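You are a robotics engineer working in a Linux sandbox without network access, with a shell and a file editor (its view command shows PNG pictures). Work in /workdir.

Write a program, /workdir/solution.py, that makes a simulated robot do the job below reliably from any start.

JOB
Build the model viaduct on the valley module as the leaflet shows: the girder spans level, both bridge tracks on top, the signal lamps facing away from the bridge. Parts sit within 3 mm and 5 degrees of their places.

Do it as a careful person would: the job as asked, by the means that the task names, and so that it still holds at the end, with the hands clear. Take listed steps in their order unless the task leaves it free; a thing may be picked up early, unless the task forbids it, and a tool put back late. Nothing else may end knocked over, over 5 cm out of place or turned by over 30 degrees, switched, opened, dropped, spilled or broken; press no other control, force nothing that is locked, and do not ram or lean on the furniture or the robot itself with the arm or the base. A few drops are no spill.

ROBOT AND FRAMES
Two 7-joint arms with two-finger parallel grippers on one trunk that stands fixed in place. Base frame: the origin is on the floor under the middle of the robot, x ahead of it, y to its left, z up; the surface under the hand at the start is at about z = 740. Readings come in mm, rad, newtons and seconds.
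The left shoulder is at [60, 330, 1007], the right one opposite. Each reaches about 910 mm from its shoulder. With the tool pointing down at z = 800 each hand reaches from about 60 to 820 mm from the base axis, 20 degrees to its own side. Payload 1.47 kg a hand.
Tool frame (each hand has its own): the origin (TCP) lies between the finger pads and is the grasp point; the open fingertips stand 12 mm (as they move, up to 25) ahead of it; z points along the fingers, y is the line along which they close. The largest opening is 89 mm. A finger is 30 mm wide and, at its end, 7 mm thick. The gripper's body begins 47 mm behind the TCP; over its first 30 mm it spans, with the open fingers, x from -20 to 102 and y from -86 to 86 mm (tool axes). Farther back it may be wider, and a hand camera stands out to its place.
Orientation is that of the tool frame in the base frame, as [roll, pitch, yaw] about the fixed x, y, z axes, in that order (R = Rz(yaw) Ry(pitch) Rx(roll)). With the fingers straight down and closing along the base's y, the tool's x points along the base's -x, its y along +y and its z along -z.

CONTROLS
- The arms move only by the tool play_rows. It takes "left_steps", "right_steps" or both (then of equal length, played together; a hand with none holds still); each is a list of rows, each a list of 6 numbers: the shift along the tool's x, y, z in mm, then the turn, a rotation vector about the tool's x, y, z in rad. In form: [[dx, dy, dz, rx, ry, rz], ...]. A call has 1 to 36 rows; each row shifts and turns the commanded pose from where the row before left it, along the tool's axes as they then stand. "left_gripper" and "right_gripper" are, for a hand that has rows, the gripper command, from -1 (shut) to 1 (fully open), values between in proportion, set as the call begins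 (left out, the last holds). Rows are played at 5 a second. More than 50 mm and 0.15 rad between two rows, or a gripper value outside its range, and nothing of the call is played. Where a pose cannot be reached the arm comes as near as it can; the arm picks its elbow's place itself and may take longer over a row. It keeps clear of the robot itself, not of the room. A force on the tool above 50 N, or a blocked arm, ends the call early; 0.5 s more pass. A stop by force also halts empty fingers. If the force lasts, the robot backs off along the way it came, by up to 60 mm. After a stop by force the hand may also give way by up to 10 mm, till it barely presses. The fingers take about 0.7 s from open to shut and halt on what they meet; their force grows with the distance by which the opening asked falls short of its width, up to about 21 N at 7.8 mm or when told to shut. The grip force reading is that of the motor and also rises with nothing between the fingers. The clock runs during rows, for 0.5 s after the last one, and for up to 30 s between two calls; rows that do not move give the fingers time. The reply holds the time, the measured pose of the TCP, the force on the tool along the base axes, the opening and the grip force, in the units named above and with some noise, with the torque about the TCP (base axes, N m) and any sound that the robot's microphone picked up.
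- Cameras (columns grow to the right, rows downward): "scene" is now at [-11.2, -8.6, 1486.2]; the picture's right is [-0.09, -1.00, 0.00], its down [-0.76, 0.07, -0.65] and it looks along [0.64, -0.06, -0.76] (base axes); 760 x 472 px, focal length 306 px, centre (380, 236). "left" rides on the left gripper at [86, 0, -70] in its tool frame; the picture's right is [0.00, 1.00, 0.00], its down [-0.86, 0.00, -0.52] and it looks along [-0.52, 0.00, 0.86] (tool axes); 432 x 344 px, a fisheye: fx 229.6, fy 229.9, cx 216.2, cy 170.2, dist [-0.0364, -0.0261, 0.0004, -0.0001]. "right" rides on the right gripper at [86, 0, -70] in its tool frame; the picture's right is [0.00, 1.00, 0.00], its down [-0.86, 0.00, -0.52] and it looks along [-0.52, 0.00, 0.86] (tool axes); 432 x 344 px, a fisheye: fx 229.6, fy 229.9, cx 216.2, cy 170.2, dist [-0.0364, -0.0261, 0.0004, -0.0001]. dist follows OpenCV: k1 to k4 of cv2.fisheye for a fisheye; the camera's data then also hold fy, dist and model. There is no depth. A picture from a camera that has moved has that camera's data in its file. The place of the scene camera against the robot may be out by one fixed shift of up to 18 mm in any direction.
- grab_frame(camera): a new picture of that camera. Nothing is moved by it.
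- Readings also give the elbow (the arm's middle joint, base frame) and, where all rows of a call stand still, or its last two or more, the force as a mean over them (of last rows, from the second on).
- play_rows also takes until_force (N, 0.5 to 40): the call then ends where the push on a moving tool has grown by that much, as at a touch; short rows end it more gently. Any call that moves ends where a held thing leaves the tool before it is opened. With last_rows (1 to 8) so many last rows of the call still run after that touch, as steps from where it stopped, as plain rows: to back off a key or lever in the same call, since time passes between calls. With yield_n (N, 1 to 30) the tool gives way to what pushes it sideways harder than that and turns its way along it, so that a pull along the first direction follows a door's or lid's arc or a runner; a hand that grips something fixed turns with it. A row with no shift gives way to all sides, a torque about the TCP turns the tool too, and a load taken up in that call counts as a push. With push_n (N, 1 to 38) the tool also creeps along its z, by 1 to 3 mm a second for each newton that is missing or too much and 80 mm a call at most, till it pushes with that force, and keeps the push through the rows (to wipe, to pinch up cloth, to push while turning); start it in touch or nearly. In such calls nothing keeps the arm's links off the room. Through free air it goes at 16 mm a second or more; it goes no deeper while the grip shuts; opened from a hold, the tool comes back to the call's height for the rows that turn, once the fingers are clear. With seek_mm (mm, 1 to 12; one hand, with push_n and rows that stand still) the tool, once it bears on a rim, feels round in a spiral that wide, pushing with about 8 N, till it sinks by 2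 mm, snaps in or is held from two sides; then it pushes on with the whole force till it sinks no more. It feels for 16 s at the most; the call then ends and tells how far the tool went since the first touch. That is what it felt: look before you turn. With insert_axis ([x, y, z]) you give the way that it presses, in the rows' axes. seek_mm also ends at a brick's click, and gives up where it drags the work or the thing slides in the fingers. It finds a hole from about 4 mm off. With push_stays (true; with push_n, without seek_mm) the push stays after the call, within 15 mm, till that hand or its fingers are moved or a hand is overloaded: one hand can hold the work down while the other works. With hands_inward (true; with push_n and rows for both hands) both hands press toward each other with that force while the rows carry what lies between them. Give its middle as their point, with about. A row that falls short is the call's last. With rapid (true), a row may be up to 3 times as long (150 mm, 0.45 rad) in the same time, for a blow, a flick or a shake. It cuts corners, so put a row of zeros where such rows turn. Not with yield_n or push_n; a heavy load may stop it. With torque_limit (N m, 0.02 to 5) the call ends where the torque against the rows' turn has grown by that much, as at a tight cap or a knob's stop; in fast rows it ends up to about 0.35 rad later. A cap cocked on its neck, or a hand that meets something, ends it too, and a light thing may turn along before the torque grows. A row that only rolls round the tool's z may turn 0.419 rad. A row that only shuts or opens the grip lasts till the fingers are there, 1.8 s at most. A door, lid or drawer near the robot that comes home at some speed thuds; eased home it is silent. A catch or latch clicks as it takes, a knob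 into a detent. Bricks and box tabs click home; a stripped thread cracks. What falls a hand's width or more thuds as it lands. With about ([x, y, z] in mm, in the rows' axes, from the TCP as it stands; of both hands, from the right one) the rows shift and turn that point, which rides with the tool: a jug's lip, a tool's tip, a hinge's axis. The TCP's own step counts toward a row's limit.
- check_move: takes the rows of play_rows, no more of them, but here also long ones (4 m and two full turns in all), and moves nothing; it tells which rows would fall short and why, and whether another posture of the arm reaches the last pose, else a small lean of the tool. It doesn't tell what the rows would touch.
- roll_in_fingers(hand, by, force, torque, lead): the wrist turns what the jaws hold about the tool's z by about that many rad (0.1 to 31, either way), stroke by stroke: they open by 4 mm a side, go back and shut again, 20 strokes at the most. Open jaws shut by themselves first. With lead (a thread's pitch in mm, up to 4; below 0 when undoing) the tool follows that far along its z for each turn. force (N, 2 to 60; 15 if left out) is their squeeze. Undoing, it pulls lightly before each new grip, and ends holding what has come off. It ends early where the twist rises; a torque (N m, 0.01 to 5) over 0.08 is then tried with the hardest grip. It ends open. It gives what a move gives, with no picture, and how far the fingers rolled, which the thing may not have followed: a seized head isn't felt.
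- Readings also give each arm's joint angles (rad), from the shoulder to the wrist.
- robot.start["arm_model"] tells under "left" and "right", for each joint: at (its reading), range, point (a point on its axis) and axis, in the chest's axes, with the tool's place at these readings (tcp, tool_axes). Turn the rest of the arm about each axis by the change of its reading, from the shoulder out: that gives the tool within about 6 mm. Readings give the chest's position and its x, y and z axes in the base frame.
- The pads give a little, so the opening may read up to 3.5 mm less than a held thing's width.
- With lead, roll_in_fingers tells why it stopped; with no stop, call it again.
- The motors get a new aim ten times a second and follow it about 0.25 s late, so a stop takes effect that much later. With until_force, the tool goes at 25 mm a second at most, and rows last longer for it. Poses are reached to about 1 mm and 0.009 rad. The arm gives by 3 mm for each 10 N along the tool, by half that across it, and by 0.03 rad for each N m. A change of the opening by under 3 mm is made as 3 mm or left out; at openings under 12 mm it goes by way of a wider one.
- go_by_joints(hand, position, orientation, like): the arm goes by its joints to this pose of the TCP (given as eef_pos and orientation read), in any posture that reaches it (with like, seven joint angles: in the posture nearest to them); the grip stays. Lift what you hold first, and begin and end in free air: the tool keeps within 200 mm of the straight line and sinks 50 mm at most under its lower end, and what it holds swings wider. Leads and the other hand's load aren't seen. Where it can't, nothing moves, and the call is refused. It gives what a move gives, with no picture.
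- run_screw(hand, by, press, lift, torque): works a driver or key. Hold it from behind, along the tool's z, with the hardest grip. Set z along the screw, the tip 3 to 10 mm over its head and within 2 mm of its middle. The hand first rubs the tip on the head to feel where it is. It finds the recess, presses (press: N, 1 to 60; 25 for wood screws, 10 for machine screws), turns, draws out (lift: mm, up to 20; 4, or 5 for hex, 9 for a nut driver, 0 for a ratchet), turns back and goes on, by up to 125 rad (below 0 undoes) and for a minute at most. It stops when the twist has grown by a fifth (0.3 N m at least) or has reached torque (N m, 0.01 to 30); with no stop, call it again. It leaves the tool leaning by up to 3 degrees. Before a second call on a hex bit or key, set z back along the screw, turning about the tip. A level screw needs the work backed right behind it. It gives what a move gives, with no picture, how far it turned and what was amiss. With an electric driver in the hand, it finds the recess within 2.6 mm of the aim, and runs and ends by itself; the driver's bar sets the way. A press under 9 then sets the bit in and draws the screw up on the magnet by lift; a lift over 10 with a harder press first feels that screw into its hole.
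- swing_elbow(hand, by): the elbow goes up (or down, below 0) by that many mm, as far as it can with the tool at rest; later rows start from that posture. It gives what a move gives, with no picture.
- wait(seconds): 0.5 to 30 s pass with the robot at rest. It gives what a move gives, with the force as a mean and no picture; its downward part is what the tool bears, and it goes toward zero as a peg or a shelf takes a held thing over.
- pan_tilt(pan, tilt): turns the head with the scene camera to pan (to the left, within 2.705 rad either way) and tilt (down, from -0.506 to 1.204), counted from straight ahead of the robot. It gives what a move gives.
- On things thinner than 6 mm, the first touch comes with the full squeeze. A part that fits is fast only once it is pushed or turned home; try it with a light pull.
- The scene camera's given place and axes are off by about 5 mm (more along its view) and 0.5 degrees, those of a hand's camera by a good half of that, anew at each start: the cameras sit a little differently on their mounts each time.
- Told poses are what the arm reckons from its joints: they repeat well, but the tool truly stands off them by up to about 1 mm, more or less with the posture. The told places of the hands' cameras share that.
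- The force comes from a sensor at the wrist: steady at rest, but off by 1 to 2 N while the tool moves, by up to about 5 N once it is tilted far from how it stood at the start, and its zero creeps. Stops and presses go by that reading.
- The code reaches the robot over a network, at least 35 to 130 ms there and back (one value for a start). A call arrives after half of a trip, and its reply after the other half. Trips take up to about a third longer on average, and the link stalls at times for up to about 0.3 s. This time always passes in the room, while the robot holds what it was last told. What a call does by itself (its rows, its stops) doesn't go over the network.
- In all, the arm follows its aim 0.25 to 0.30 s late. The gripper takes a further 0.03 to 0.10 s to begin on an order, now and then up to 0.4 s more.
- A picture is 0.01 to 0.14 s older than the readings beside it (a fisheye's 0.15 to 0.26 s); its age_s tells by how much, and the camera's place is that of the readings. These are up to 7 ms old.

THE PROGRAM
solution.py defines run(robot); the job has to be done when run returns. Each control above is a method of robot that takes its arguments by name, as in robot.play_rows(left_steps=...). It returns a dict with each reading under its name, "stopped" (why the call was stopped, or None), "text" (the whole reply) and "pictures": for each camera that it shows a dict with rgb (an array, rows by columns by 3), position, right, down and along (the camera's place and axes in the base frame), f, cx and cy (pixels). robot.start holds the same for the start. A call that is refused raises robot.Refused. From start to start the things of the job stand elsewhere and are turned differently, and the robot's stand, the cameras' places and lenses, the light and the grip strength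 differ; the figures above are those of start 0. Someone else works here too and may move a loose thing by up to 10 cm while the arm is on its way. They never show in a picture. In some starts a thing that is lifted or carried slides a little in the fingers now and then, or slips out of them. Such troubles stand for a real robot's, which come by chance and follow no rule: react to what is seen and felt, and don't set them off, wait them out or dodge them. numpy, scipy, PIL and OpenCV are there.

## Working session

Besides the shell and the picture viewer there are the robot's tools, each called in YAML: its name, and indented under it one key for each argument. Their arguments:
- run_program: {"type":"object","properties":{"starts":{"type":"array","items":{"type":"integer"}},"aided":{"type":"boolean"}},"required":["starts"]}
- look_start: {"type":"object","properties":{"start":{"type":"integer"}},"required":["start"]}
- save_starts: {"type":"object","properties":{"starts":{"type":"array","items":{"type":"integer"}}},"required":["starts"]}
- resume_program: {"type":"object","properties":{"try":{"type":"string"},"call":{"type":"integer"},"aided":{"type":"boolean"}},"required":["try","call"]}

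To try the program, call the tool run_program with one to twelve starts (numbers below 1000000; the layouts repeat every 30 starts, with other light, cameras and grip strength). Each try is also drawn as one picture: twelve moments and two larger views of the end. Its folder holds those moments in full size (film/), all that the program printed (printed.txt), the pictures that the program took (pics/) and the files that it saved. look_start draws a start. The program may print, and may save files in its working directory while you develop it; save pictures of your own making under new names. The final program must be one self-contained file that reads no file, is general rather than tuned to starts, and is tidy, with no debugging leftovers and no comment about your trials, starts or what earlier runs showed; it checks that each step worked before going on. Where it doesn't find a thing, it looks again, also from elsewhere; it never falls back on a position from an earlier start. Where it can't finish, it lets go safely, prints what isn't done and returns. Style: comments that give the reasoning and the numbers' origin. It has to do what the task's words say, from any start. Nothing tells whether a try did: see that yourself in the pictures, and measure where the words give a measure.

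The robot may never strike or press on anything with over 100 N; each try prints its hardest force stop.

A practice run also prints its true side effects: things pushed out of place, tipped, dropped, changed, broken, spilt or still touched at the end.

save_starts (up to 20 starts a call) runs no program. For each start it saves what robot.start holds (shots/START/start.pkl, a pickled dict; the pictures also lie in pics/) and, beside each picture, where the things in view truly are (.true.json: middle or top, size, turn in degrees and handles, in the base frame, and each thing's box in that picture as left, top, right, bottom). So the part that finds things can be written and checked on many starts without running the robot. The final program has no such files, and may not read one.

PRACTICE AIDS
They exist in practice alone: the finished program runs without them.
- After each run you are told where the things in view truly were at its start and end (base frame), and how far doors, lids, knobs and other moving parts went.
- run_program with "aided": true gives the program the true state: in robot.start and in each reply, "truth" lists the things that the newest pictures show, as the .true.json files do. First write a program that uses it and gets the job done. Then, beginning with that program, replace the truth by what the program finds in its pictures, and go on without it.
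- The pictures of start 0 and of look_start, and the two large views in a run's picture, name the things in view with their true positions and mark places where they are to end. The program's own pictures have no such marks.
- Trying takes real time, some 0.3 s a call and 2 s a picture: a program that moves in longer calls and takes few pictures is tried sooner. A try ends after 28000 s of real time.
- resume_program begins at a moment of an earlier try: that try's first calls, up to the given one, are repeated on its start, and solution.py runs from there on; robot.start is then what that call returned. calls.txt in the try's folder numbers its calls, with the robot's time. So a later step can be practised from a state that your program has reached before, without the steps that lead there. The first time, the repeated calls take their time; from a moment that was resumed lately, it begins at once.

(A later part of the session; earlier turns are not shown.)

```bash
cd /workdir && cat src/i_job.py src/d_room.py && cat dev.py sh.py x_dev.py
```

```text
# ---------------------------------------------------------------- the job

def track_entry(place, module):
    """The poses by which a track goes into its seat.

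    Both tracks together have under 2 mm of play between the abutments. So the outer end goes down
    first, 3 mm short, and slides up to the abutment; then the inner end, 12 mm higher so far, follows.
    """
    out = np.sign(place[:3, 0] @ (place - module)[:3, 3])
    end = pose((out * TRACK.high[0], 0, 0))
    return [place @ end @ pose((out * on, 0, up)) @ turn_y(out * degrees) @ inv(end)
            for on, up, degrees in ((-3, 11, 4), (-3, 1, 4), (1, 1, 4), (1, 1, 0), (1, -1.5, 0))]


class Builder(Watcher):

    # ------------------------------------------------------------ taking a part

    def approach(self, move):
        """Brings the fingers down round a part, or to just over it."""
        hand, part, grip = move.hand, move.part, move.grip
        self.relief = relief_of(self.module, self.parts)
        # As they narrow, the fingertips swing 13 mm forward and in over whatever stands between them.
        if min(self.relief.room(gripper_cloud(opening), self.tool(hand))[0] for opening in (0, 30, 60)) < 8:
            self.rise(hand, 30)
        self.fingers(hand, grip.opening)
        if self.opening(hand) > grip.opening + 4:
            self.fingers(hand, 89)
            self.stale = True
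            raise Trouble(f'something is between the {hand.name} fingers')
        tips = height_of(gripper_cloud(grip.opening), part.where @ grip.onset)
        close = apply(part.where, part.kind.corners)[:, 2].max() - TABLE + 12 - tips
        # Someone may move the part while the arm is on its way, so it is looked at from high up and again from close by.
        high = max(40, CARRY - tips, close)
        self.travel(hand, shifted(part.where @ grip.onset, (0, 0, high)))
        view = self.look(hand)
        self.check_neighbours(view, part.where)
        self.stale = not self.confirm(part, view)
        if not self.stale and high > close + 13:
            self.stale = bool(self.lower(hand, shifted(part.where @ grip.onset, (0, 0, close)), step=8.0))
            self.stale |= not self.confirm(part, self.look(hand))
        if self.stale:
            raise Trouble(f'the {part.kind.name} has been moved')
        # Until the part is in the hand or has moved, this try counts as failed.
        self.stale = True
        self.failures.append((part.where @ grip.onset, grip.opening))
        # A mere graze also stops the hand, so it goes on once more, slowly.
        for step in (4.0, 1.2):
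            self.lower(hand, part.where @ grip.onset, step=step, until_force=6)
            # The fingertips go to within 2 mm of what is under them, so a touch at the very end does no harm.
            if (self.tool(hand) - part.where @ grip.onset)[2, 3] < (2.5 if grip.width else 6):
                return
            note('met', (self.tool(hand) - part.where @ grip.onset)[:3, 3], self.read(hand, 'wrist_force'), self.read(hand, 'moment') * 1000)
        raise Trouble(f'the fingers met something beside the {part.kind.name}')

    def drag(self, move):
        """Presses on a part with the fingertips and slides it along; they cling better than the table does."""
        hand, part = move.hand, move.part
        self.approach(move)
        self.lower(hand, shifted(self.commanded(hand), (0, 0, -8)), step=1.2, until_force=3)
        start, shift = self.tool(hand), (move.goal - part.where)[:3, 3]
        # It goes in stretches, and ends where the part meets something or is no longer under the fingertips.
        for stretch in [0 * shift] + [shift / 5] * 5:
            stopped = self.slide(hand, shifted(self.tool(hand), stretch), step=4.0, push_n=6, insert_axis=(-start[2, :3]).tolist())
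            if stopped or np.linalg.norm(self.read(hand, 'wrist_force')[:2]) > 10 or (start - self.tool(hand))[2, 3] > 12:
                break
            hand.aim = None
        note('dragged', (self.tool(hand) - start)[:3, 3], shift, self.read(hand, 'wrist_force'))
        part.where = shifted(part.where, (self.tool(hand) - start)[:3, 3] * (1, 1, 0) - 2 * unit(shift))
        self.draw_up(hand)
        self.examine(part, 0.56)
        if part not in self.parts or np.linalg.norm(part.middle - apply(move.goal, part.kind.middle)) > np.linalg.norm(shift) / 2:
            raise Trouble(f'the {part.kind.name} did not follow the fingers')
        self.failures.pop()
        self.stale = False

    def pick(self, move):
        hand, part, grip = move.hand, move.part, move.grip
        self.approach(move)
        dx, _, dz = (inv(part.where @ grip.onset) @ self.tool(hand))[:3, 3]
        self.fingers(hand, 0)
        note('shut', self.read(hand, 'width'), self.read(hand, 'gripper_force'), self.read(hand, 'wrist_force'))
        if not max(1.0, grip.width - 3.6) < self.read(hand, 'width') < min(grip.width + 5, grip.opening - 2):
            self.fingers(hand, grip.opening)
            raise Trouble(f'the fingers did not close on the {part.kind.name}')
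        self.parts.remove(part)
        self.failures.pop()
        self.relief, self.stale = relief_of(self.module, self.parts), False
        hand.part, hand.hold, hand.grip = part, inv(grip.tool @ pose((dx, 0, dz))), grip
        hand.width, hand.looks, hand.balks, part.step = self.read(hand, 'width'), None, [], None
        self.sight(hand)
        if stopped := self.rise(hand, max(40, CARRY - height_of(part.kind.cloud, part.where))):
            raise Trouble(f'lifting the {part.kind.name}: {stopped}')

    # ------------------------------------------------------------ setting a part down

    def sight(self, hand):
        """Looks at the held part. Gives the picture and the hold as it appears there."""
        view, kind = self.look(hand), hand.part.kind
        hold, support, slid = find_in_hand(kind, hand.hold, hand.looks, view, self.solids())
        note('hold', (inv(hand.hold) @ hold)[:3, 3], np.degrees(turn_of(inv(hand.hold) @ hold)), support, 'SLID' * slid)
        hand.hold, hand.looks = hold if slid else hand.hold, looks_of(kind, view.tool @ hold, view)
        view.in_front.append((kind.shape, view.tool @ hold))
        return view, hold

    def line_up(self, hand, goal, seated, height):
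        """Holds the part square at a height over its place. Gives that place, and the tool's pose that would set it there."""
        for _ in range(3):
            (view, hold), place = self.sight(hand), goal
            if seated:
                place = site_shift(view, goal, self.built()) @ goal
            else:
                self.check_neighbours(view, goal)
            tool, held = place @ inv(hold), self.tool(hand) @ hold
            room = self.relief.room(gripper_cloud(release_opening(hand.grip)), tool)[0]
            if (room < 0 or np.isnan(hand.inverse(tool)[0, 0])) and len(hand.balks) < 3:
                hand.balks.append(goal[:3, 3])
                raise Trouble(f'the {hand.part.kind.name} has slid too far in the fingers')
            off = inv(place) @ held
            # The arm ignores turns under 0.009 rad, so small ones are left: what counts is where the part's foot lands.
            askew = np.abs(turn_of(off))
            note('off', off[:3, 3], turn_of(off) * 1000)
            if np.linalg.norm((held - place)[:2, 3]) < 4 and askew.max() < 0.02 and askew[2] * hand.part.kind.high[0] < 0.5:
                tool[:3, :3], tool[:3, 3] = self.commanded(hand)[:3, :3], self.tool(hand)[:3, 3] + place[:3, 3] - held[:3, 3]
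                break
            # A wider swing out and back gets the arm to make even a small turn.
            over = shifted(place, (0, 0, height))
            self.slide(hand, shifted(over, (0, 0, 3)) @ turn_z(1.2) @ inv(hold), over @ inv(hold), step=6.0)
        return place, tool

    def seat(self, hand, goal):
        """Lowers the held part into its seat from pause to pause. Where it catches, it tries again a little to the side."""
        kind = hand.part.kind
        heights = (approach_height(kind, goal), *kind.pauses, -1.5)
        self.travel(hand, shifted(goal @ inv(hand.hold), (0, 0, heights[0])))
        for upper, lower in zip(heights, heights[1:]):
            # The hand's camera judges worst along the pads, so most tries go that way.
            for along, across in ((0, 0), (1, 0), (-1, 0), (0, 0.9), (0, -0.9), (2.2, 0), (-2.2, 0), (0, 0)):
                place, tool = self.line_up(hand, goal, True, upper)
                aside = across * tool[:3, 1] + along * np.cross(tool[:3, 1], Z)
                way = track_entry(place, self.module) if kind is TRACK and lower < 0 else [shifted(place, (0, 0, lower))]
                stopped = self.lower(hand, *[shifted(p @ inv(place) @ tool, aside) for p in way], step=1.2 if upper < 32 else 4.0, until_force=8)
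                above = self.tool(hand)[2, 3] - tool[2, 3]
                note('down', lower, (self.tool(hand) - tool)[:3, 3], bool(stopped), self.read(hand, 'wrist_force'), self.read(hand, 'moment') * 1000)
                # A part that has caught stands at least 4.7 mm high, the depth of a track's keel.
                if above < max(3.2, lower + 2.5):
                    break
                self.rise(hand, max(3, upper - above))
            else:
                self.stale = True
                raise Trouble(f'the {kind.name} does not go in')

    def stand(self, hand, goal):
        """Lowers the held part till it bears on the table."""
        self.travel(hand, shifted(goal @ inv(hand.hold), (0, 0, CARRY)))
        _, tool = self.line_up(hand, goal, False, CARRY)
        if not self.lower(hand, shifted(tool, (0, 0, 12)), step=4.0, until_force=5):
            self.lower(hand, shifted(tool, (0, 0, -2)), step=1.2, until_force=5)
        note('down', (self.tool(hand) - tool)[:3, 3])
        if self.tool(hand)[2, 3] > tool[2, 3] + 5 and len(hand.balks) < 3:
            hand.balks.append(goal[:3, 3])
            self.stale = True
            raise Trouble(f'something lies where the {hand.part.kind.name} was to stand')

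    def draw_up(self, hand):
        self.rise(hand, max(40, CARRY - height_of(self.cloud(hand), self.tool(hand))))

    def set_down(self, hand, goal, seated):
        """Brings the held part to its place, lets go and looks whether it stands there."""
        part = hand.part
        (self.seat if seated else self.stand)(hand, goal)
        hand.part, part.where = None, goal
        self.fingers(hand, release_opening(hand.grip))
        self.draw_up(hand)
        self.parts.append(part)
        self.examine(part, 0.56)
        if part not in self.parts:
            raise Trouble(f'the {part.kind.name} did not stay where it was put')
        if seated and part.step is None:
            raise Trouble(f'the {part.kind.name} does not sit right')

    # ------------------------------------------------------------ the leaflet's steps

    def ways(self, part, seat, without=()):
        """The best move that brings a part toward a seat, or with no seat out of the way. Makeshifts are tried last."""
        best = Move(np.inf)
        for bold in (False, True):
            planner = Planner(self, part, without, bold)
            best = cheapest([best, planner.to_table(avoid=[part.middle]) if seat is None else planner.toward(seat)])
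            if best.cost < 8:
                return best
        return cheapest([best, planner.drag()])

    def plan(self, step):
        """The next move toward a step: with a part that goes there, or with another that is in the way."""
        kind, seat = STEPS[step][0], self.seat_of(step)
        # A part that lies astray comes first; otherwise seats and parts both go from left to right.
        loose = sorted((part for part in self.parts if part.kind is kind and part.step is None),
                       key=lambda part: (stands(part.where), -part.where[1, 3]))
        for part in loose:
            others = [other for other in self.parts if other is not part]
            on_top = lying_over(kind, part.where, others) + lying_over(kind, seat, others)
            move = self.ways(max(on_top, key=lambda other: other.middle[2]), None) if on_top else self.ways(part, seat)
            if np.isfinite(move.cost):
                return move
        for part in loose:
            def distance(other):
                return min(other.kind.hull.distance(apply(inv(other.where), [part.middle, seat[:3, 3]])))

            # The nearest neighbours are taken away, as few as will do.
            near = sorted((other for other in self.parts if other is not part and distance(other) < 130), key=distance)
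            for without in [[other] for other in near] + [near[:count] for count in range(2, len(near) + 1)]:
                if np.isfinite(self.ways(part, seat, without).cost):
                    top = without[0]
                    while on_top := lying_over(top.kind, top.where, [other for other in self.parts if other.middle[2] > top.middle[2]]):
                        top = on_top[0]
                    if np.isfinite((move := self.ways(top, None)).cost):
                        return move
        self.stale = True
        raise Trouble(f'no {kind.name} lies within reach' if loose else f'no {kind.name} was found')

    def recover(self):
        """Leaves the hands empty and clear after a trouble: what is still held is set down on the table."""
        self.call('wait', seconds=1.0)
        for hand in self.hands:
            if height_of(self.cloud(hand), self.tool(hand)) < 160:
                self.draw_up(hand)
            if hand.part is not None:
                # With no better place, it goes back to where it came from.
                goal = Planner(self, hand.part).to_table(avoid=hand.balks).goal
                self.set_down(hand, hand.part.where if goal is None else goal, False)

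    def advance(self):
        """Makes one move toward the first open step."""
        self.traces = [trace for trace in self.traces if self.missing()[trace[0]]] + [(part.kind, part.middle) for part in self.parts]
        move = self.plan(self.open_steps()[0])
        note('MOVE', move.part.kind.name, move.hand.name, move.cost, move.grip.width, np.degrees(np.arccos(-(move.part.where @ move.grip.tool)[2, 2].clip(-1, 1))), move.seated, self.reading['clock'])
        if move.grip.width:
            self.pick(move)
            self.set_down(move.hand, move.goal, move.seated)
        else:
            self.drag(move)
        # A fallen part may have leant on the one that was taken away.
        for part in list(self.parts):
            if part.step is None and part is not move.part and not stands(part.where):
                self.examine(part, 0.56)

    def build(self):
        """Takes the steps in their order and surveys the finished viaduct once more. Gives up where a trouble keeps coming back."""
        troubles, troubled = collections.Counter(), False
        for _ in range(80):
            try:
                if troubled:
                    self.recover()
                    troubled = False
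                if self.stale or self.missing() != self.unfound:
                    self.survey()
                if not self.open_steps():
                    return
                self.advance()
                self.stale |= not self.open_steps()
            except Trouble as trouble:
                print(trouble)
                troubled, key = True, (str(trouble), len(self.open_steps()))
                troubles[key] += 1
                if troubles[key] > 5:
                    return

    def withdraw(self):
        """Sets down what is still held and parks both arms."""
        for _ in range(5):
            try:
                if any(hand.part for hand in self.hands):
                    self.recover()
                for hand in self.hands:
                    self.travel(hand, hand.parking)
                return
            except Trouble as trouble:
                print(trouble)


def run(robot):
    builder = Builder(robot)
    builder.build()
    builder.withdraw()
    for step in builder.open_steps():
        print(f'Not done: step {step + 1} ({STEPS[step][0].name}).')


# ---------------------------------------------------------------- free room and reach

class Relief:
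    """The bench as a map of heights in 1 mm cells. What clears it there also clears it on the way down."""

    CORNER, CELLS, MOST = np.array([-290, -700]), np.array([520, 1400]), 12

    def __init__(self, module, solids):
        self.back = inv(module)
        # The bare table is left out, as the fingertips have to come within a millimetre or two of it.
        heights = np.full(self.CELLS, -50, np.int16)
        for solid, where in solids:
            self.add(heights, Solid(apply(self.back @ where, solid.blocks)))
        self.grown = [heights]
        for step in range(self.MOST):
            brush = cv2.getStructuringElement((cv2.MORPH_RECT, cv2.MORPH_CROSS)[step % 2], (3, 3))
            self.grown.append(cv2.dilate(self.grown[-1], brush) + 1)
        self.grown = np.array(self.grown).reshape(self.MOST + 1, -1)

    def add(self, heights, solid):
        for corners, normals, offsets in zip(solid.blocks, solid.normals, solid.offsets):
            low, high = [np.clip(c[:2] - self.CORNER, 0, self.CELLS).astype(int) for c in (corners.min(0), corners.max(0) + 2)]
            x, y = np.ogrid[low[0]:high[0], low[1]:high[1]]
            top, bottom = np.inf, -np.inf
            for (nx, ny, nz), offset in zip(normals, offsets):
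                z = (offset + 0.3 - nx * (x + self.CORNER[0]) - ny * (y + self.CORNER[1])) / (nz if abs(nz) > 1e-6 else 1e-6)
                top, bottom = (top, np.maximum(bottom, z)) if nz < -1e-6 else (np.minimum(top, z), bottom)
            patch = heights[low[0]:high[0], low[1]:high[1]]
            patch[:] = np.where(top >= bottom, np.maximum(patch, top), patch)

    def cells(self, points):
        return np.clip(points[..., :2] - self.CORNER + 0.5, 0, self.CELLS - 1).astype(int) @ (self.CELLS[1], 1)

    def heights(self, points):
        """The heights at places in the module's frame."""
        return self.grown[2, self.cells(points)].clip(0)

    def buried(self, cloud, where):
        """How many points of a cloud at a pose lie more than 2 mm under the surface."""
        points = apply(self.back @ where, cloud)
        return (points[:, 2] + 2 < self.grown[0, self.cells(points)]).sum()

    def room(self, cloud, poses, floor=-np.inf):
        """For each pose the mm between the cloud and the nearest thing, up to MOST.

        It is -1 where they meet, or where the cloud comes nearer to the table than `floor`.
        """
        rooms = []
        for where in np.reshape(poses, (-1, 4, 4)):
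            points = apply(self.back @ where, cloud)
            cell = self.cells(points)
            near = points[:, 2] <= self.grown[-1, cell]
            rooms.append((points[near, 2] > self.grown[:, cell[near]]).all(1).sum() * (points[:, 2].min() >= floor) - 1)
        return np.array(rooms)


def relief_of(module, parts, bench=BENCH):
    return Relief(module, [(MODULE, module), (Solid(bench), module), *[(part.kind.shape, part.where) for part in parts]])


class Arm:
    """An arm's joints, as the start's arm model gives them."""

    def __init__(self, start, name):
        model = start['arm_model'][name]
        chest = pose_along(start['chest position'], start['chest axes'])
        self.zero, self.limits = np.array(model['at']), np.array(model['range'])
        self.points, self.axes = apply(chest, model['point']), unit(np.array(model['axis']) @ chest[:3, :3].T)
        self.tool = chest @ pose_along(model['tcp'], model['tool_axes'])
        self.shoulder = self.points[0]

    def forward(self, joints):
        """For rows of joint angles: the tool's poses, and each joint's point and axis."""
        T, step = np.tile(np.eye(4), (2, len(joints), 1, 1))
        points, axes = [], []
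        for point, axis, angles in zip(self.points, self.axes, np.transpose(joints - self.zero)):
            points.append(T[:, :3, :3] @ point + T[:, :3, 3])
            axes.append(T[:, :3, :3] @ axis)
            step[:, :3, :3] = Rotation.from_rotvec(np.outer(angles, axis)).as_matrix()
            step[:, :3, 3] = point - step[:, :3, :3] @ point
            T = T @ step
        return T @ self.tool, np.stack(points, 1), np.stack(axes, 1)

    def inverse(self, poses, roll=None):
        """Joint angles with the elbow up for each pose; NaN where it is out of easy reach.

        The last joint only rolls the tool, so five joints are solved for the tool's place and
        pointing, and the third stays put. Its other values are tried where that fails. With a `roll`
        the last joint has that angle, however the tool then faces.
        """
        poses = np.reshape(poses, (-1, 4, 4))
        found, free = np.full((len(poses), 7), np.nan), [0, 1, 3, 4, 5]
        for swivel in (0.0, 0.5, -0.5):
            todo = np.isnan(found[:, 0])
            goal = poses[todo]
            q = np.tile([0, 0.4, swivel, 1.6, 0, 1.2, 0], (len(goal), 1))
            out = goal[:, :3, 3] - self.shoulder
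            q[:, 0] = np.arctan2(out[:, 1], out[:, 0]) * np.sign(self.axes[0, 2]) - swivel / 2
            for _ in range(14):
                T, points, axes = self.forward(q)
                tcp, pointing = T[:, None, :3, 3], T[:, None, :3, 2]
                miss = np.c_[(goal[:, :3, 3] - tcp[:, 0]) / 300, goal[:, :3, 2] - pointing[:, 0]]
                slope = np.concatenate([np.cross(axes, tcp - points) / 300, np.cross(axes, pointing)], 2)[:, free]
                step = np.linalg.solve(slope @ slope.transpose(0, 2, 1) + 1e-4 * np.eye(5), slope @ miss[..., None])[..., 0]
                q[:, free] += step / np.maximum(1, np.abs(step).max(1, keepdims=True) / 0.5)
            q[:, 6] = np.arctan2((np.cross(T[:, :3, 0], goal[:, :3, 0]) * axes[:, 6]).sum(1), (T[:, :3, 0] * goal[:, :3, 0]).sum(1))
            q[:, 6] = q[:, 6] if roll is None else roll
            good = (np.abs(miss).max(1) < 2e-3) & ((q > self.limits[:, 0] + 0.1) & (q < self.limits[:, 1] - 0.1)).all(1)
            # The elbow is straight at 0.4 rad and the arm follows rows badly near there.
            good &= q[:, 3] > 0.72
            found[np.flatnonzero(todo)[good]] = q[good]
            if good.all():
                break
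        return found
import glob,pickle,vz,time
for _f in sorted(glob.glob('/workdir/src/[a-y]_*.py')): exec(compile(open(_f).read(),_f,'exec'))
np.set_printoptions(precision=1,suppress=True,linewidth=160)
def wire(im,v,solid,T,s,col=(0,255,0)):
    for b in solid.blocks:
        for i,j,_,_ in EDGES:
            P=apply(T,b[i]+np.outer(np.linspace(0,1,12),b[j]-b[i])); C=apply(inv(v.place),P)
            if C[:,2].min()<5: continue
            cv2.polylines(im,[((v.project(P)+.5)*s*16).astype(np.int32)],False,col,1,cv2.LINE_AA,4)
def canvas(v,s=2): return cv2.resize(v.rgb.astype(np.uint8),None,fx=s,fy=s,interpolation=cv2.INTER_CUBIC)
def dots(im,g,x,s):
    if len(g.points):
        for p,q in zip(g.pixels(x),g.support(x)): cv2.circle(im,tuple(((p+.5)*s*16).astype(int)),18,(int(255*(1-q)),int(255*q),0),-1,cv2.LINE_AA,4)
KINDS={'short stone pier':SHORT,'medium stone pier':MEDIUM,'tall stone pier':TALL,'stone abutment':ABUTMENT,'girder span':SPAN,'bridge track':TRACK,'track signal':SIGNAL}
class H_:
    def __init__(s,n): s.name=n; s.correction=np.zeros(6)
def load_views(run):
    L=pickle.load(open(run+'/log.pkl','rb')); H={n:H_(n) for n in('left','right')}; V=[]; T={}
    for tag,cam,o,r in L:
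        for t in o.get('truth',[]):
            if t['name'] in KINDS: T[tuple(t['centre'])]=(KINDS[t['name']],on_table(*t['centre'][:2],t['yaw']))
        v=View(o['pictures'][cam]); v.tag=tag
        if cam=='scene': S=v; continue
        v.hand=H[cam]; v.in_front=[(gripper(round(r[cam+'_width'])),v.told@inv(MOUNT))]; V.append(v)
    return S,V,H,list(T.values())
def yaw(T): return np.degrees(np.arctan2(T[1,0],T[0,0]))
BYNAME={k.name:k for k in KINDS.values()}
class Rec(dict):
    def __missing__(r,key):
        assert key=='view'
        v=View(r['pic']); v.tool=r['tool']; v.place=nudged(v.told,r['corr']); v.in_front=[(gripper(r['opening']),v.told@inv(MOUNT))]; v.hand=_HH[r['hand']]
        if KEEP: r['view']=v
        return v
_HH={n:H_(n) for n in('left','right')}; KEEP=False
def rec(run): return [Rec(r) for r in pickle.load(open(f'/workdir/runs/{run}/rec.pkl','rb'))]
def show(R,idx,name='a',s=1.5,n=3,over=True,crop=None):
    ims=[]
    for i in idx:
        r=R[i]; v=r['view']; im=canvas(v,s)
        if over and r['held']: wire(im,v,BYNAME[r['held']].hull,v.tool@r['hold'],s,(255,255,0))
        im=np.ascontiguousarray(im[::-1,::-1])
        if crop: im=np.ascontiguousarray(im[int(crop[1]*s):int(crop[3]*s),int(crop[0]*s):int(crop[2]*s)])
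        cv2.putText(im,str(i),(5,20),0,.7,(0,255,255),2); ims.append(im)
    vz.save(name,vz.tile(ims,n))
def note(*a): pass
def truths(R,idx):
    T={}
    for i in idx:
        for t in R[i]['truth'] or []:
            if t['name'] in KINDS: T[tuple(t['centre'])]=t
    return list(T.values())
import sys
exec(open('/workdir/dev.py').read())
show(rec(sys.argv[1]),eval(sys.argv[2]),**eval('dict('+(sys.argv[3] if len(sys.argv)>3 else '')+')'))
import pickle,traceback,time
_T0=time.time(); _LOG=open('notes.txt','w'); _REC=[]
def _f(a):
    if isinstance(a,str) or isinstance(a,(bool,int,np.bool_)): return str(a)
    a=np.asarray(a,float)
    return f'{float(a):.2f}' if a.ndim==0 else '['+' '.join(f'{v:.1f}' for v in a)+']'
def note(*a):
    _LOG.write(('\n' if a[0] in('MOVE','survey','module','PRINT') else '\n  ' if a[0] in ('alt','down','shut','left','confirm','built','found','place') else ' | ')+' '.join(map(_f,a))); _LOG.flush()
_print=print
def print(*a): _print(*a); note('PRINT',*map(str,a))
class Spy:
    def __init__(s,r): s.r=r; s.start=r.start; s.Refused=r.Refused; s.pic=None; s.n=0
    def __getattr__(s,n):
        def f(**k):
            if time.time()-_T0>2700: raise RuntimeError('dev time limit')
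            try: o=getattr(s.r,n)(**k); s.n+=1
            except s.Refused: note("refused"); raise
            if n=='grab_frame': s.pic=o
            elif o['stopped'] and 'as much as was asked' not in o['stopped']: note('PRINT','call',s.n,n,o['stopped'][:100],o['left_eef_pos'],o['right_eef_pos'])
            if 'heard' in o['text'] or 'sound' in o['text']: note('PRINT','call',s.n,str([l for l in o['text'].split('\n') if 'heard' in l or 'sound' in l]))
            return o
        return f
_look=Builder.look
def _spy_look(self,hand):
    v=_look(self,hand); o=self.robot.pic
    _REC.append(dict(pic=o['pictures'][hand.name],truth=o.get('truth'),hand=hand.name,tool=v.tool,corr=hand.correction.copy(),opening=self.opening(hand),module=self.module,call=self.robot.n,
        parts=[(p.kind.name,p.where,p.step is not None) for p in self.parts],held=hand.part and hand.part.kind.name,hold=hand.hold))
    note('#'+str(len(_REC)-1)); return v
Builder.look=_spy_look
_run=run
def run(robot):
    try: _run(Spy(robot))
    except Exception: _print(traceback.format_exc()[-100:]); note('PRINT',traceback.format_exc())
    pickle.dump(_REC,open('rec.pkl','wb')); _LOG.write('\n'); _LOG.close()
```

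```bash
cd /workdir && cat src/b_shapes.py && ls runs/051_start125 && grep -n "" runs/051_start125/notes.txt | sed -n '1,400p' | cut -c1-170 | tail -230 | head -130
```

```text
# ---------------------------------------------------------------- the kit, the bench and the gripper
# All sizes were measured in hand camera pictures. A part's frame lies in the middle of its
# underside with z up; its x runs along the bridge once it is built in.

TABLE = 740.0
SLEEPER = 6.52      # from one of a track's sleepers to the next


def mirrored(blocks):
    """The blocks and their images across y = 0."""
    return [*blocks, *(b[[2, 3, 0, 1, 6, 7, 4, 5]] * (1, -1, 1) for b in blocks)]


def pin(x, z):
    return block((x - 1.8, x + 1.8), 1.8, (z, z + 5.5))


def pier_shape(height):
    """A foot, a tapered shaft and a cap with two pins, one for each span."""
    cap = height - 6
    return Shape([block(10, 19, (0, 10)), block(10, 19, (10, cap - 4), 8, 16), block(12, 19, (cap - 4, cap)),
                  pin(-6.4, cap), pin(6.4, cap)], sharp=(0, 1, 2), outlined=(3, 4))


def abutment_shape():
    """A foot and a body with one pin; its back wall, at +x, has light and dark courses and carries a stub of track."""
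    courses = [((x, -19, z), (x, 19, z)) for x in (0.7, 12) for z in (41.2, 47, 52.3)]
    return Shape([block(10, 19, (0, 10)), block(12, 19, (10, 36)), block((0.7, 12), 19, (36, 55.7)), pin(-6.3, 36),
                  *mirrored([block((0.7, 12), (8.1, 9.4), (58.4, 61))]), block((1.5, 11), 15.4, (55.7, 58.4))],
                 sharp=(0, 1, 2), outlined=(3, 4, 5), lines=courses, spacing=3.0)


def span_shape():
    """A trough between two girders, with a hole at each end of its floor."""
    around = np.linspace(0, 2 * np.pi, 7)
    rims = [np.c_[x + 2.6 * np.cos(around), 2.6 * np.sin(around), np.full(7, 3.0)] for x in (-37.4, 37.4)]
    return Shape([block(43.3, 10.9, (0, 3)), *mirrored([block(43.3, (10.9, 14), (0, 20))])], sharp=(0, 1, 2),
                 lines=[pair for rim in rims for pair in zip(rim, rim[1:])], spacing=3.0)


def track_shape():
    """A keel that drops between the girders, 27 sleepers and two rails."""
    sleepers = [block((x - 1.5, x + 1.5), 15.4, (4.7, 7.3)) for x in SLEEPER * np.arange(-13, 14)]
    blocks = [block(87.9, 9.9, (0, 4.7)), *sleepers, *mirrored([block(87.9, (8.1, 9.4), (7.3, 9.8))])]
    return Shape(blocks, outlined=range(len(blocks)), spacing=5.0)


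def signal_shape():
    """A base, a mast and a flat head whose two lamps face +x."""
    lamps = [block((4, 6.4), 3, (z - 3, z + 3)) for z in (58, 70)]
    return Shape([block(8, 6, (0, 17)), block(1.3, 1.3, (17, 81)), block((2.3, 4), 6.9, (50, 78)), *lamps],
                 sharp=(0,), outlined=(1, 2, 3, 4), spacing=3.0)


# The module's frame: x away from the robot, y along the bridge to the left, z up from the table.
GROUND = ((228, 128), (191, 128), (191, 72), (160.5, 72), (103.5, 46), (73, 46), (15.5, 14), (-14, 14),
          (-20, 8.5), (-52, 8.5), (-73, 30), (-103.5, 30), (-160.5, 72), (-191, 72), (-191, 128), (-228, 128))
STONE_SOCKETS = ((0, 176, 72), (0, 88, 46), (0, 0, 14), (0, -88, 30), (0, -176, 72))
SIGNAL_SOCKETS = ((-33, 209, 128), (33, -209, 128))


def module_shape():
    blocks, lines = [], ring(50, 228, 0)
    for (y0, z0), (y1, z1) in zip(GROUND, GROUND[1:]):
        lines += [((x, y0, z0), (x, y1, z1)) for x in (-50, 50)]
        if y0 != y1:
            blocks.append(block(50, (y1, y0), (0, z0)))
            blocks[-1][[1, 5], 2] = z1
    lines += [((-50, y, 128), (50, y, 128)) for y in (-228, -191, 191, 228)]
    lines += [((x, y, 0), (x, y, 128)) for x in (-50, 50) for y in (-228, 228)]
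    # Each socket is a rim: its outer and inner half sizes, its height and that of its inner edge.
    for sockets, outer, inner, top, lip in ((STONE_SOCKETS, (23.6, 14.6), (19.5, 10.4), 9, 7.8),
                                            (SIGNAL_SOCKETS, (9.5, 11.5), (6.4, 8.4), 8, 7.3)):
        walls = [*mirrored([block(outer[0], (inner[1], outer[1]), (0, lip))]),
                 block((inner[0], outer[0]), outer[1], (0, lip)), block((-outer[0], -inner[0]), outer[1], (0, lip))]
        for at in sockets:
            blocks += [wall + at for wall in walls]
            lines += [(a + at, b + at) for a, b in ring(*outer, 0) + ring(*outer, top) + ring(*inner, lip)]
    return Shape(blocks, lines=lines)


MODULE = module_shape()

# What stands round the module on the bench, in the module's frame: the wall, the leaflet on its
# leaning stand, and the other kits to the left and the right with their own leaflets.
TALL_THINGS = [block((203, 400), 900, (0, 900)), block((62, 210), 213, (0, 293), top_x=(156, 210)),
               block((-215, 210), (600, 900), (0, 100)), block((80, 210), (525, 900), (0, 320)),
               block((-105, 210), (-900, -440), (0, 100)), block((55, 210), (-900, -445), (0, 320))]
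# Over these areas small things of those kits lie about, with bare table between them.
BENCH = [*TALL_THINGS, block((-145, -80), (396, 900), (0, 30)), block((-215, 45), (425, 900), (0, 30)),
         block((-215, 210), (-900, -440), (0, 25))]
TABLE_TOP = np.array([(-215, 203), (-464, 536)])

X, Y, Z = np.eye(3)

# A pair of faces to grip a part by: the closing line, the width there, the point where the pads
# should bear, how far the fingertips go below that, and how much less good it is than the best pair.
# The hand may come in askew, swivelled about the plumb line or tipped about the part's x by so many
# degrees; the pads then turn the part as they shut.
Faces = collections.namedtuple('Faces', 'across width bearing depth cost swivel tip', defaults=(0, 0, 0))


def askew(faces):
    """Close by a wall the hand fits only when it is turned a little."""
    return [faces._replace(cost=faces.cost + abs(degrees) / 5, swivel=degrees) for degrees in (0, -12, 12, -24, 24)]


UPRIGHT = [np.eye(4)]
ON_END, ON_SIDE, OVERTURNED = [turn_y(90), turn_y(-90)], [turn_x(90), turn_x(-90)], [turn_x(180)]


class Kind:
    """A kind of part.

    `spares` are further faces, for getting it out of an awkward place. `pauses` are the heights over
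    its seat at which it is lined up anew: about 5 mm above where it enters between its neighbours and
    above where it enters the seat itself. `turns` are the turns about z that leave it the same.
    `rests` are the ways it can lie on the table, by the number of moves that it takes to right it.
    `rough` is its shape as seen from afar.
    """

    def __init__(self, name, shape, faces, spares, pauses, turns=(0, 180), rests=(UPRIGHT, ON_END + ON_SIDE), rough=None):
        self.name, self.shape, self.faces, self.pauses, self.turns, self.rests = name, shape, faces, pauses, turns, rests
        self.spares = [turned for pair in faces + spares if not pair.swivel and not pair.tip for turned in askew(pair)]
        self.rough = rough or shape
        self.corners = shape.blocks.reshape(-1, 3)
        self.low, self.high = self.corners.min(0), self.corners.max(0)
        self.middle = (self.low + self.high) / 2
        self.overturns = any(rest[2, 2] < -0.9 for rest in sum(rests, []))
        # From afar it looks much the same after half a turn about any of its axes; a slim one also after a quarter.
        slim = (self.high - self.low)[:2].max() < 20
        self.lookalikes = [pose(self.middle) @ turn_z(round_z) @ turn_x(round_x) @ pose(-self.middle)
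                           for round_z in range(0, 360 // len(turns), 90 if slim else 180) for round_x in (0, 180)]
        self.hull = Solid([block(*zip(self.low, self.high))])
        self.cloud, self.skin = self.hull.cloud(5.0), shape.skin(1.2)[:2]


def pier_kind(name, height):
    # Only the cap has parallel sides; with the tips 17 mm under its middle, it lies well within the pads.
    cap = (0, 0, height - 8)
    shaft = [Faces(way, np.interp(z - 12, (10, height - 10), widths), (0, 0, z), 8, 1.5)
             for z in (12, height / 2) for way, widths in ((X, (20, 16)), (Y, (38, 32)))]
    return Kind(name, pier_shape(height), [Faces(Y, 38, cap, 17), Faces(X, 24, cap, 17, 0.3), *askew(Faces(X, 24, cap, 10, 1.5))], shaft, (15,))


SHORT, MEDIUM, TALL = pier_kind('short pier', 68), pier_kind('medium pier', 84), pier_kind('tall pier', 100)
# The bank stands 3 mm behind an abutment, so the 30 mm wide pads sit toward its front. A high grip
# on its back wall gets it out from between other things.
ABUTMENT = Kind('abutment', abutment_shape(),
                [Faces(Y, 38, (-4, 0, 30), 14), Faces(Y, 38, (-8, 0, 30), 14, 0.3), Faces(X, 24, (0, 0, 26), 12, 0.6),
                 *askew(Faces(Y, 38, (6, 0, 46), 10, 1.5)), Faces(X, 11.3, (6.4, 0, 50), 7, 1.5)],
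                [Faces(Y, 38, (0, 0, 10), 8, 1.5), Faces(Z, 61, (5, 0, 30.5), 8, 2)], (15,), (0,),
                rough=Shape(abutment_shape().blocks[:3], sharp=(0, 1, 2), spacing=3.0))
# Close by the module there is room only to pinch a span's outer girder, leaning away from the module.
# On its side it is gripped from floor to girders and stood on end, and from there it is laid down upright.
SPAN = Kind('girder span', span_shape(),
            [*[Faces(Y, 28, (x, 0, 12), 9.5, abs(x) / 30) for x in (0, -10, 10, -25, 25)],
             *[Faces(Z, 20, (x, 0, 10), 11, abs(x) / 30) for x in (0, -20, 20)],
             *[Faces(Y, 3.1, (x, 12.45 * side, 13), 8 - tip / 8, 1.2 + tip / 20 + abs(x) / 30, tip=-tip * side)
               for x in (0, -20, 20) for side in (1, -1) for tip in (0, 10, 20)]],
            [Faces(way, width, (x, 0, 11), 8, 1.5) for x in (-38, 38) for way, width in ((Y, 28), (Z, 20))], (30, 12), rests=(UPRIGHT, ON_END, ON_SIDE + OVERTURNED))
TRACK = Kind('bridge track', track_shape(), [Faces(Y, 30.8, (x, 0, 6), 4.5, abs(x) / 15) for x in (0, -26, 26, -52, 52, -72, 72)],
             [Faces(Z, 9.8, (x, 0, 4.9), 8, 1.5) for x in (0, -40, 40)], (16,), rests=(UPRIGHT, ON_SIDE),
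             rough=Shape([block(87.9, 12.7, (3, 7))], outlined=(0,), lines=[((x, -12, 6), (x, 12, 6)) for x in (-87, 87)] * 3))
SIGNAL = Kind('signal', signal_shape(),
              [Faces(Y, 14, (3, 0, 64), 16), Faces(X, 7.7, (2.5, 0, 66), 11, 1.5), *[Faces(way, 2.6, (0, 0, 35), 6, 2) for way in (X, Y)]],
              [Faces(X, 16, (0, 0, 9), 5, 1.5), Faces(Y, 12, (0, 0, 9), 5, 1.5)], (14,), (0,))

# The leaflet's steps in their order: what goes where in the module's frame, and how it is turned.
STEPS = [(ABUTMENT, STONE_SOCKETS[0], 90), (ABUTMENT, STONE_SOCKETS[4], -90),
         (SHORT, STONE_SOCKETS[1], 90), (TALL, STONE_SOCKETS[2], 90), (MEDIUM, STONE_SOCKETS[3], 90),
         *[(SPAN, (0, y, 108), 90) for y in (132, 44, -44, -132)],
         (TRACK, (0, 88.2, 123.3), 90), (TRACK, (0, -88.2, 123.3), 90),
         (SIGNAL, SIGNAL_SOCKETS[0], 90), (SIGNAL, SIGNAL_SOCKETS[1], -90)]

# The tool pointing straight down with its camera on the robot's side, and that camera on the tool.
DOWN = turn_y(180)
MOUNT = pose((86, 0, -70)) @ turn_y(-31.1) @ turn_z(90)


def fingertip(opening):
    """How far the fingertips stand ahead of the TCP: they swing on links 55 mm long."""
    return np.sqrt(55 ** 2 - (opening / 2 - 9) ** 2) - 30


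@functools.lru_cache(None)
def gripper(opening):
    """The hand as a solid in the tool's frame."""
    y, tip = opening / 2, fingertip(opening)
    knuckle, knuckle_z = np.interp(opening, (0, 30, 60, 89), (54, 66, 77, 86)), np.interp(opening, (30, 89), (-47, -68))
    finger = [block(15, (y, y + 7), (tip - 42, tip)),
              block(9, (y, y + 12.5), (tip - 36, tip - 13)),
              block(12, (y + 2, y + 35), (tip - 60, tip - 33), top_y=(y + 2, y + 20)),
              block(16, (5, knuckle), (knuckle_z - 1, tip - 58), top_y=(y, y + 36)),
              block(16, (5, knuckle), (-95, knuckle_z))]
    return Solid([*mirrored(finger),
                  block(38, 45, (-155, -47), 21, 53),                           # the palm
                  block((-55, -20), 19, (-120, -80)),                           # its plug
                  block(52, 52, (-290, -155))])                                 # the wrist


CAMERA_BOX = Solid([block((73, 113), 14, (-103, -64)), block((30, 100), 14, (-128, -95))])


@functools.lru_cache(None)
def gripper_cloud(opening, up_to=-np.inf):
    """Points over the hand from its tips up to a tool's z: close on the fingers, sparse farther up."""
    hand = gripper(opening)
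    near, far = hand.cloud(3.0), hand.cloud(9.0)
    points = np.concatenate([near[near[:, 2] > -25], far[far[:, 2] <= -25], CAMERA_BOX.cloud(7.0)])
    return points[points[:, 2] > up_to]
calls.txt
film
film.png
notes.txt
pics
printed.txt
rec.pkl
solution.py
63:  shut 28.00 27.70 [0.6 -0.2 0.4] | #69 | hold [0.4 0.4 0.2] [-0.1 -0.4 0.1] 0.74  | #70 | hold [0.3 0.4 0.0] [-0.2 -0.6 0.0] 0.71  | off [0.4 -0.1 35.1] [-4.5 -8.3 5.
64:  down 30 [0.1 0.1 30.0] False [0.1 -0.4 -0.9] [70.0 30.0 10.0] | #71 | hold [0.3 0.4 0.2] [-0.1 -0.4 -0.1] 0.70  | off [0.5 -0.1 30.4] [-3.0 -6.2 4.7]
65:  down 12 [0.5 -0.3 12.4] False [0.1 -0.3 -0.6] [50.0 30.0 10.0] | #72 | hold [0.4 0.4 0.2] [-0.1 -0.5 0.1] 0.65  | off [-0.3 -0.5 12.6] [-2.9 -7.3 7.1]
66:  down -1.50 [0.7 0.5 0.8] False [-0.9 -0.5 2.4] [10.0 110.0 -20.0] | #73 | #74
67:  left [-0.1 -0.5 0.3] [0.1 -0.2 0.1] 0.86
68:MOVE girder span right 2.06 3.10 0.02 True 468.30 | #75 | near girder span 0.78 | near signal 0.86 | near girder span 0.60 | near bridge track 0.74
69:  confirm girder span [0.2 0.2] 0.78 | #76
70:  confirm girder span [64.9 0.1] 0.79
71:PRINT the girder span has been moved | #77 | #78 | #79 | #80 | #81 | #82 | #83 | #84 | #85 | #86 | #87 | #88 | #89 | #90 | #91 | #92 | #93 | #94 | #95 | #96
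72:survey 20 [646.7 -140.8] -0.00 0.83
73:  found girder span 0.87 [560.2 -248.7 740.1] [-0.0 -0.0 1.0]
74:  found signal 0.81 [528.4 -398.0 740.6] [0.0 0.0 1.0]
75:  found signal 0.80 [519.4 117.2 740.4] [-0.0 -0.0 1.0]
76:  found girder span 0.79 [572.8 -469.1 740.1] [-0.0 0.0 1.0]
77:  found bridge track 0.74 [470.6 -27.0 740.6] [-0.0 -0.0 1.0]
78:  found bridge track 0.72 [467.9 -266.9 740.4] [0.0 -0.0 1.0]
79:  built girder span [0.8 0.3] 0.81 True
80:  built girder span [0.4 0.2] 0.78 True
81:  built medium pier [1.4 0.9] 0.78 True
82:  built abutment [0.7 0.5] 0.76 True
83:MOVE girder span right 1.62 3.10 0.03 True 557.50 | #97 | near girder span 0.86 | near bridge track 0.71
84:  confirm girder span [0.2 0.1] 0.86 | #98
85:  confirm girder span [0.2 0.1] 0.83
86:  shut 2.80 24.30 [0.7 -0.4 -0.6] | #99 | hold [0.2 0.3 0.5] [0.1 -0.4 0.3] 0.84  | #100 | hold [0.0 0.1 0.2] [0.1 -0.2 0.1] 0.82  | off [0.5 0.5 34.7] [-2.1 -3.2 6.1]
87:  down 30 [-0.4 0.5 30.3] False [0.5 -0.3 -0.7] [70.0 90.0 20.0] | #101 | hold [0.1 0.1 0.4] [0.0 -0.3 0.2] 0.83  | off [0.6 0.3 30.5] [-3.2 -5.5 5.7]
88:  down 12 [-0.0 0.2 11.5] False [0.4 -0.4 -0.8] [80.0 70.0 20.0] | #102 | hold [-0.1 0.0 0.5] [-0.0 -0.3 0.2] 0.79  | off [0.1 -0.0 11.7] [-4.3 -4.7 5.0]
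89:  down -1.50 [0.4 0.2 -0.7] False [-0.2 -0.3 1.6] [30.0 120.0 -10.0] | #103 | #104
90:  left [-0.2 0.3 0.3] [0.2 -0.1 0.0] 0.78
91:MOVE girder span right 0.42 28 10.02 True 620.40 | #105 | near signal 0.78 | near girder span 0.83
92:  confirm girder span [0.3 0.0] 0.83 | #106
93:  confirm girder span [0.2 0.0] 0.82
94:  shut 28.00 27.90 [0.7 -0.3 -0.7] | #107 | hold [-0.4 0.4 0.4] [0.0 -0.2 -0.1] 0.80  | #108 | hold [-0.1 0.2 0.5] [0.0 -0.3 -0.1] 0.74  | off [-0.5 -0.1 35.7] [-0.7 -
95:  down 30 [-0.6 0.0 29.8] False [0.4 -0.3 -0.7] [60.0 80.0 0.0] | #109 | hold [-0.4 0.2 0.6] [-0.1 -0.4 -0.1] 0.74  | off [-0.3 0.6 30.4] [-2.9 -6.8 -1.5]
96:  down 12 [-0.3 -0.3 11.3] False [0.5 -0.3 -0.8] [60.0 90.0 0.0] | #110 | hold [-0.6 0.5 0.5] [0.0 -0.5 -0.0] 0.70  | off [-0.1 0.5 11.2] [-1.1 -8.3 1.1]
97:  down -1.50 [0.1 -0.1 0.6] False [-1.1 -0.9 4.1] [110.0 160.0 10.0] | #111 | #112
98:  left [0.1 0.1 -0.0] [0.3 -0.2 -0.1] 0.85
99:MOVE bridge track right 1.14 30.80 0.04 True 668.20 | #113 | near bridge track 0.80
100:  confirm bridge track [0.6 0.0] 0.81 | #114
101:  confirm bridge track [0.4 0.0] 0.89
102:  shut 30.80 27.70 [0.6 -0.5 -0.8] | #115 | hold [-0.3 0.5 0.0] [-0.1 -0.0 -0.0] 0.88  | #116 | hold [-0.0 0.5 -0.1] [-0.2 -0.1 0.0] 0.89  | off [0.5 0.3 34.7] [-3.7 
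103:  down 16 [-0.6 -0.0 16.0] False [0.4 -0.5 -0.8] [90.0 60.0 20.0] | #117 | hold [0.1 0.1 0.1] [-0.2 -0.1 0.0] 0.88  | off [0.2 0.3 16.3] [-2.6 -1.1 3.5]
104:  down -1.50 [-0.3 1.2 0.3] False [0.4 -0.4 1.1] [-50.0 100.0 0.0] | #118 | #119
105:  left [0.7 0.4 0.1] [-0.3 -0.1 0.0] 0.78
106:MOVE bridge track right 1.14 30.80 0.13 True 711.10 | #120 | near signal 0.83 | near bridge track 0.81
107:  confirm bridge track [0.3 0.1] 0.82 | #121
108:  confirm bridge track [0.2 0.0] 0.88
109:  shut 30.80 27.70 [0.4 -0.5 -0.7] | #122 | hold [-0.2 0.4 0.2] [0.3 0.2 -0.2] 0.88  | #123 | hold [-0.2 0.4 -0.2] [0.2 0.2 -0.2] 0.90  | off [-0.1 0.2 35.2] [2.5 -0.
110:PRINT the bridge track slipped out of the fingers
111:PRINT call 485 play_rows stopped in row 1 (right hand): the held thing left the tool; the commanded pose is now the measured  [329.5 469.6 1080.1] [646.7 -229.0 905.8
112:survey 20 [646.7 -140.9] -0.00 0.84
113:  found bridge track 0.82 [774.3 -128.8 1012.9] [1.0 0.1 0.1]
114:  left [-0.0 0.0 0.0] [0.0 0.0 0.0] 0.50
115:  left [-0.0 0.0 0.0] [0.0 0.0 0.0] 0.50
116:  found signal 0.81 [528.5 -398.0 740.5] [-0.0 0.0 1.0]
117:  found signal 0.80 [519.3 117.3 740.4] [-0.0 -0.0 1.0]
118:  built bridge track [0.7 0.2] 0.80 True
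119:  built girder span [0.4 0.1] 0.55 True
120:  built girder span [0.4 0.6] 0.49 True | #144 | #145
121:  left [-3.7 -0.6 0.9] [-2.4 0.3 -0.1] 0.64
122:  place [740.7 -182.9 888.0] | #146 | #147 | #148
123:  place [614.7 -198.9 764.0] | #149 | #150 | #151
124:  place [738.6 -336.9 856.0] | #152 | #153 | #154
125:  found bridge track 0.66 [805.5 412.9 949.7] [1.0 0.2 -0.2]
126:  left [0.0 0.0 -0.0] [0.0 0.0 0.0] 0.50
127:  left [0.0 0.0 -0.0] [0.0 0.0 0.0] 0.50
128:  place [738.7 -198.9 824.0] | #155 | #156 | #157
129:  place [734.7 -284.9 824.0] | #158 | #159 | #160
130:  place [722.7 -102.9 820.0] | #161 | #162 | #163
131:  found bridge track 0.55 [713.4 -242.9 753.2] [-0.0 -1.0 -0.0]
132:  left [0.0 0.0 0.0] [0.0 0.0 0.0] 0.50
133:  left [0.0 0.0 0.0] [0.0 0.0 0.0] 0.50
134:  place [602.7 -102.9 772.0] | #164 | #165 | #166
135:  place [620.6 -372.9 748.0] | #167 | #168 | #169
136:  place [652.7 -262.9 870.0] | #170 | #171 | #172
137:  found bridge track 0.55 [713.4 -249.4 753.2] [-0.0 -1.0 -0.0]
138:  left [-0.0 -0.0 0.0] [0.0 0.0 0.0] 0.50
139:  left [-0.0 -0.0 0.0] [0.0 0.0 0.0] 0.50
140:  place [542.6 -390.8 748.0] | #173 | #174 | #175
141:  place [452.7 -176.8 764.0] | #176 | #177 | #178
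142:  place [612.7 -256.9 772.0]
143:MOVE girder span right 0.33 28 0.00 False 1094.20 | #179 | near girder span 0.62 | near signal 0.84
144:  confirm girder span [0.1 0.0] 0.63
145:  shut 30.80 27.70 [0.6 -0.3 -0.8] | #180 | hold [-1.0 0.1 0.1] [-0.1 0.4 0.0] 0.46  | #181 | hold [1.0 -0.0 -2.8] [0.0 0.2 0.2] 0.23 SLID | near signal 0.83 | off [2
146:  down [-2.7 -0.2 22.4]
147:PRINT something lies where the girder span was to stand | #182 | hold [-0.8 0.4 0.0] [-0.0 0.2 0.0] 0.36  | off [-0.4 1.3 115.4] [1.0 8.7 5.7]
148:  down [0.4 1.7 72.7]
149:PRINT something lies where the girder span was to stand | #183 | hold [2.3 0.2 -2.3] [0.0 -0.9 -0.1] 0.22 SLID | off [2.1 0.4 112.8] [-0.5 -15.1 2.4]
150:  down [0.6 0.8 5.2]
151:PRINT something lies where the girder span was to stand | #184 | hold [-0.9 -0.0 0.1] [-0.0 -0.1 -0.2] 0.23  | near girder span 0.65 | near signal 0.83 | off [-0.9 0.
152:  down [0.4 0.1 78.1] | #185 | #186
153:  left [-1.4 0.4 0.9] [-0.6 -8.6 0.8] 0.19 | #187 | #188
154:  left [-0.7 0.4 4.4] [-3.8 -2.2 -0.5] 0.15
155:PRINT the girder span did not stay where it was put | #189 | #190 | #191 | #192 | #193 | #194 | #195 | #196 | #197 | #198 | #199 | #200 | #201 | #202 | #203 | #204 | 
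156:survey 20 [646.7 -140.9] -0.00 0.75
157:  found signal 0.80 [527.6 -399.7 740.8] [-0.0 0.0 1.0]
158:  found girder span 0.78 [647.2 -185.2 848.2] [-0.0 -0.0 1.0] | #209 | #210
159:  left [-0.2 0.1 0.3] [0.7 -0.4 -0.2] 0.84
160:  found signal 0.77 [519.4 117.2 740.4] [-0.0 -0.0 1.0]
161:  found girder span 0.72 [646.3 -273.0 848.3] [-0.0 -0.0 1.0] | #211 | #212
162:  left [0.1 0.1 -0.3] [0.4 0.0 0.4] 0.82
163:  found bridge track 0.70 [559.9 -389.2 740.1] [0.0 0.0 1.0]
164:  built bridge track [1.1 1.4] 0.30 True | #213 | #214
165:  left [0.3 0.9 -0.0] [-0.3 0.0 -0.1] 0.35 | #215 | #216
166:  left [0.7 0.9 -3.9] [-7.6 -0.1 -0.2] 0.34
167:  built girder span [0.4 0.3] 0.79 True
168:  built girder span [0.5 0.3] 0.78 True
169:  built girder span [0.4 0.4] 0.73 True
170:  built girder span [0.5 0.5] 0.77 True
171:  place [574.7 -156.9 752.0] | #217 | #218 | #219
172:  place [642.6 -396.9 752.0] | #220 | #221 | #222
173:  place [526.6 -328.9 748.0] | #223 | #224 | #225
174:  found bridge track 0.68 [559.9 -389.0 740.5] [-0.0 -0.0 1.0]
175:MOVE bridge track right 4.45 30.80 10.00 False 1383.80 | #226 | near signal 0.74 | near bridge track 0.85 | near bridge track 0.84
176:  confirm bridge track [0.3 0.0] 0.87 | #227
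177:  confirm bridge track [0.3 0.0] 0.90
178:  shut 30.80 28.00 [0.6 -0.3 -1.2] | #228 | hold [0.1 0.3 0.5] [-0.1 -0.0 0.4] 0.88  | #229 | hold [-0.5 0.2 0.4] [-0.1 -0.0 0.2] 0.86  | off [-0.9 0.2 115.6] [-3.2 1
179:  down [0.2 0.5 0.6] | #231 | #232
180:  left [0.7 -0.1 0.3] [0.1 -0.2 0.3] 0.82
181:MOVE bridge track right 1.14 30.80 0.00 True 1439.80 | #233 | near signal 0.70 | near bridge track 0.80
182:  confirm bridge track [0.2 0.0] 0.81 | #234
183:  confirm bridge track [0.3 0.0] 0.86
184:  shut 30.80 28.30 [0.7 -0.3 -1.3] | #235 | hold [-0.1 0.4 0.3] [0.4 0.2 -0.2] 0.87  | #236 | hold [0.2 0.2 0.3] [0.4 0.3 -0.1] 0.87  | off [-0.2 0.8 35.2] [3.2 2.6 -
185:  down 16 [-0.4 -0.3 16.2] False [0.8 -0.4 -1.7] [100.0 110.0 30.0] | #237 | hold [-0.1 0.7 0.2] [0.4 0.3 -0.1] 0.87  | off [-0.6 0.5 16.6] [2.9 3.0 -1.8]
186:  down -1.50 [0.4 1.4 0.3] False [0.4 -1.2 0.1] [190.0 120.0 60.0] | #238 | #239
187:  left [0.1 0.1 0.2] [-0.5 -0.1 -0.1] 0.79
188:MOVE bridge track right 5.17 30.80 10.04 False 1480.60 | #240 | near signal 0.77 | near bridge track 0.11
189:PRINT the bridge track has been moved | #241 | #242 | #243 | #244 | #245 | #246 | #247 | #248 | #249 | #250 | #251 | #252 | #253 | #254 | #255 | #256 | #257 | #258 | 
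190:survey 20 [646.7 -140.8] -0.00 0.78
191:  found signal 0.81 [527.5 -399.6 740.5] [-0.0 -0.0 1.0]
192:  found signal 0.79 [519.5 117.3 740.4] [-0.0 -0.0 1.0]
```

```bash
cd /workdir && export OMP_NUM_THREADS=1 && python3 sh.py 051_start125 "[123,137,139,144,145,146,179,180,185]" "s=1.2,n=3"
```

```text
(no output)
```

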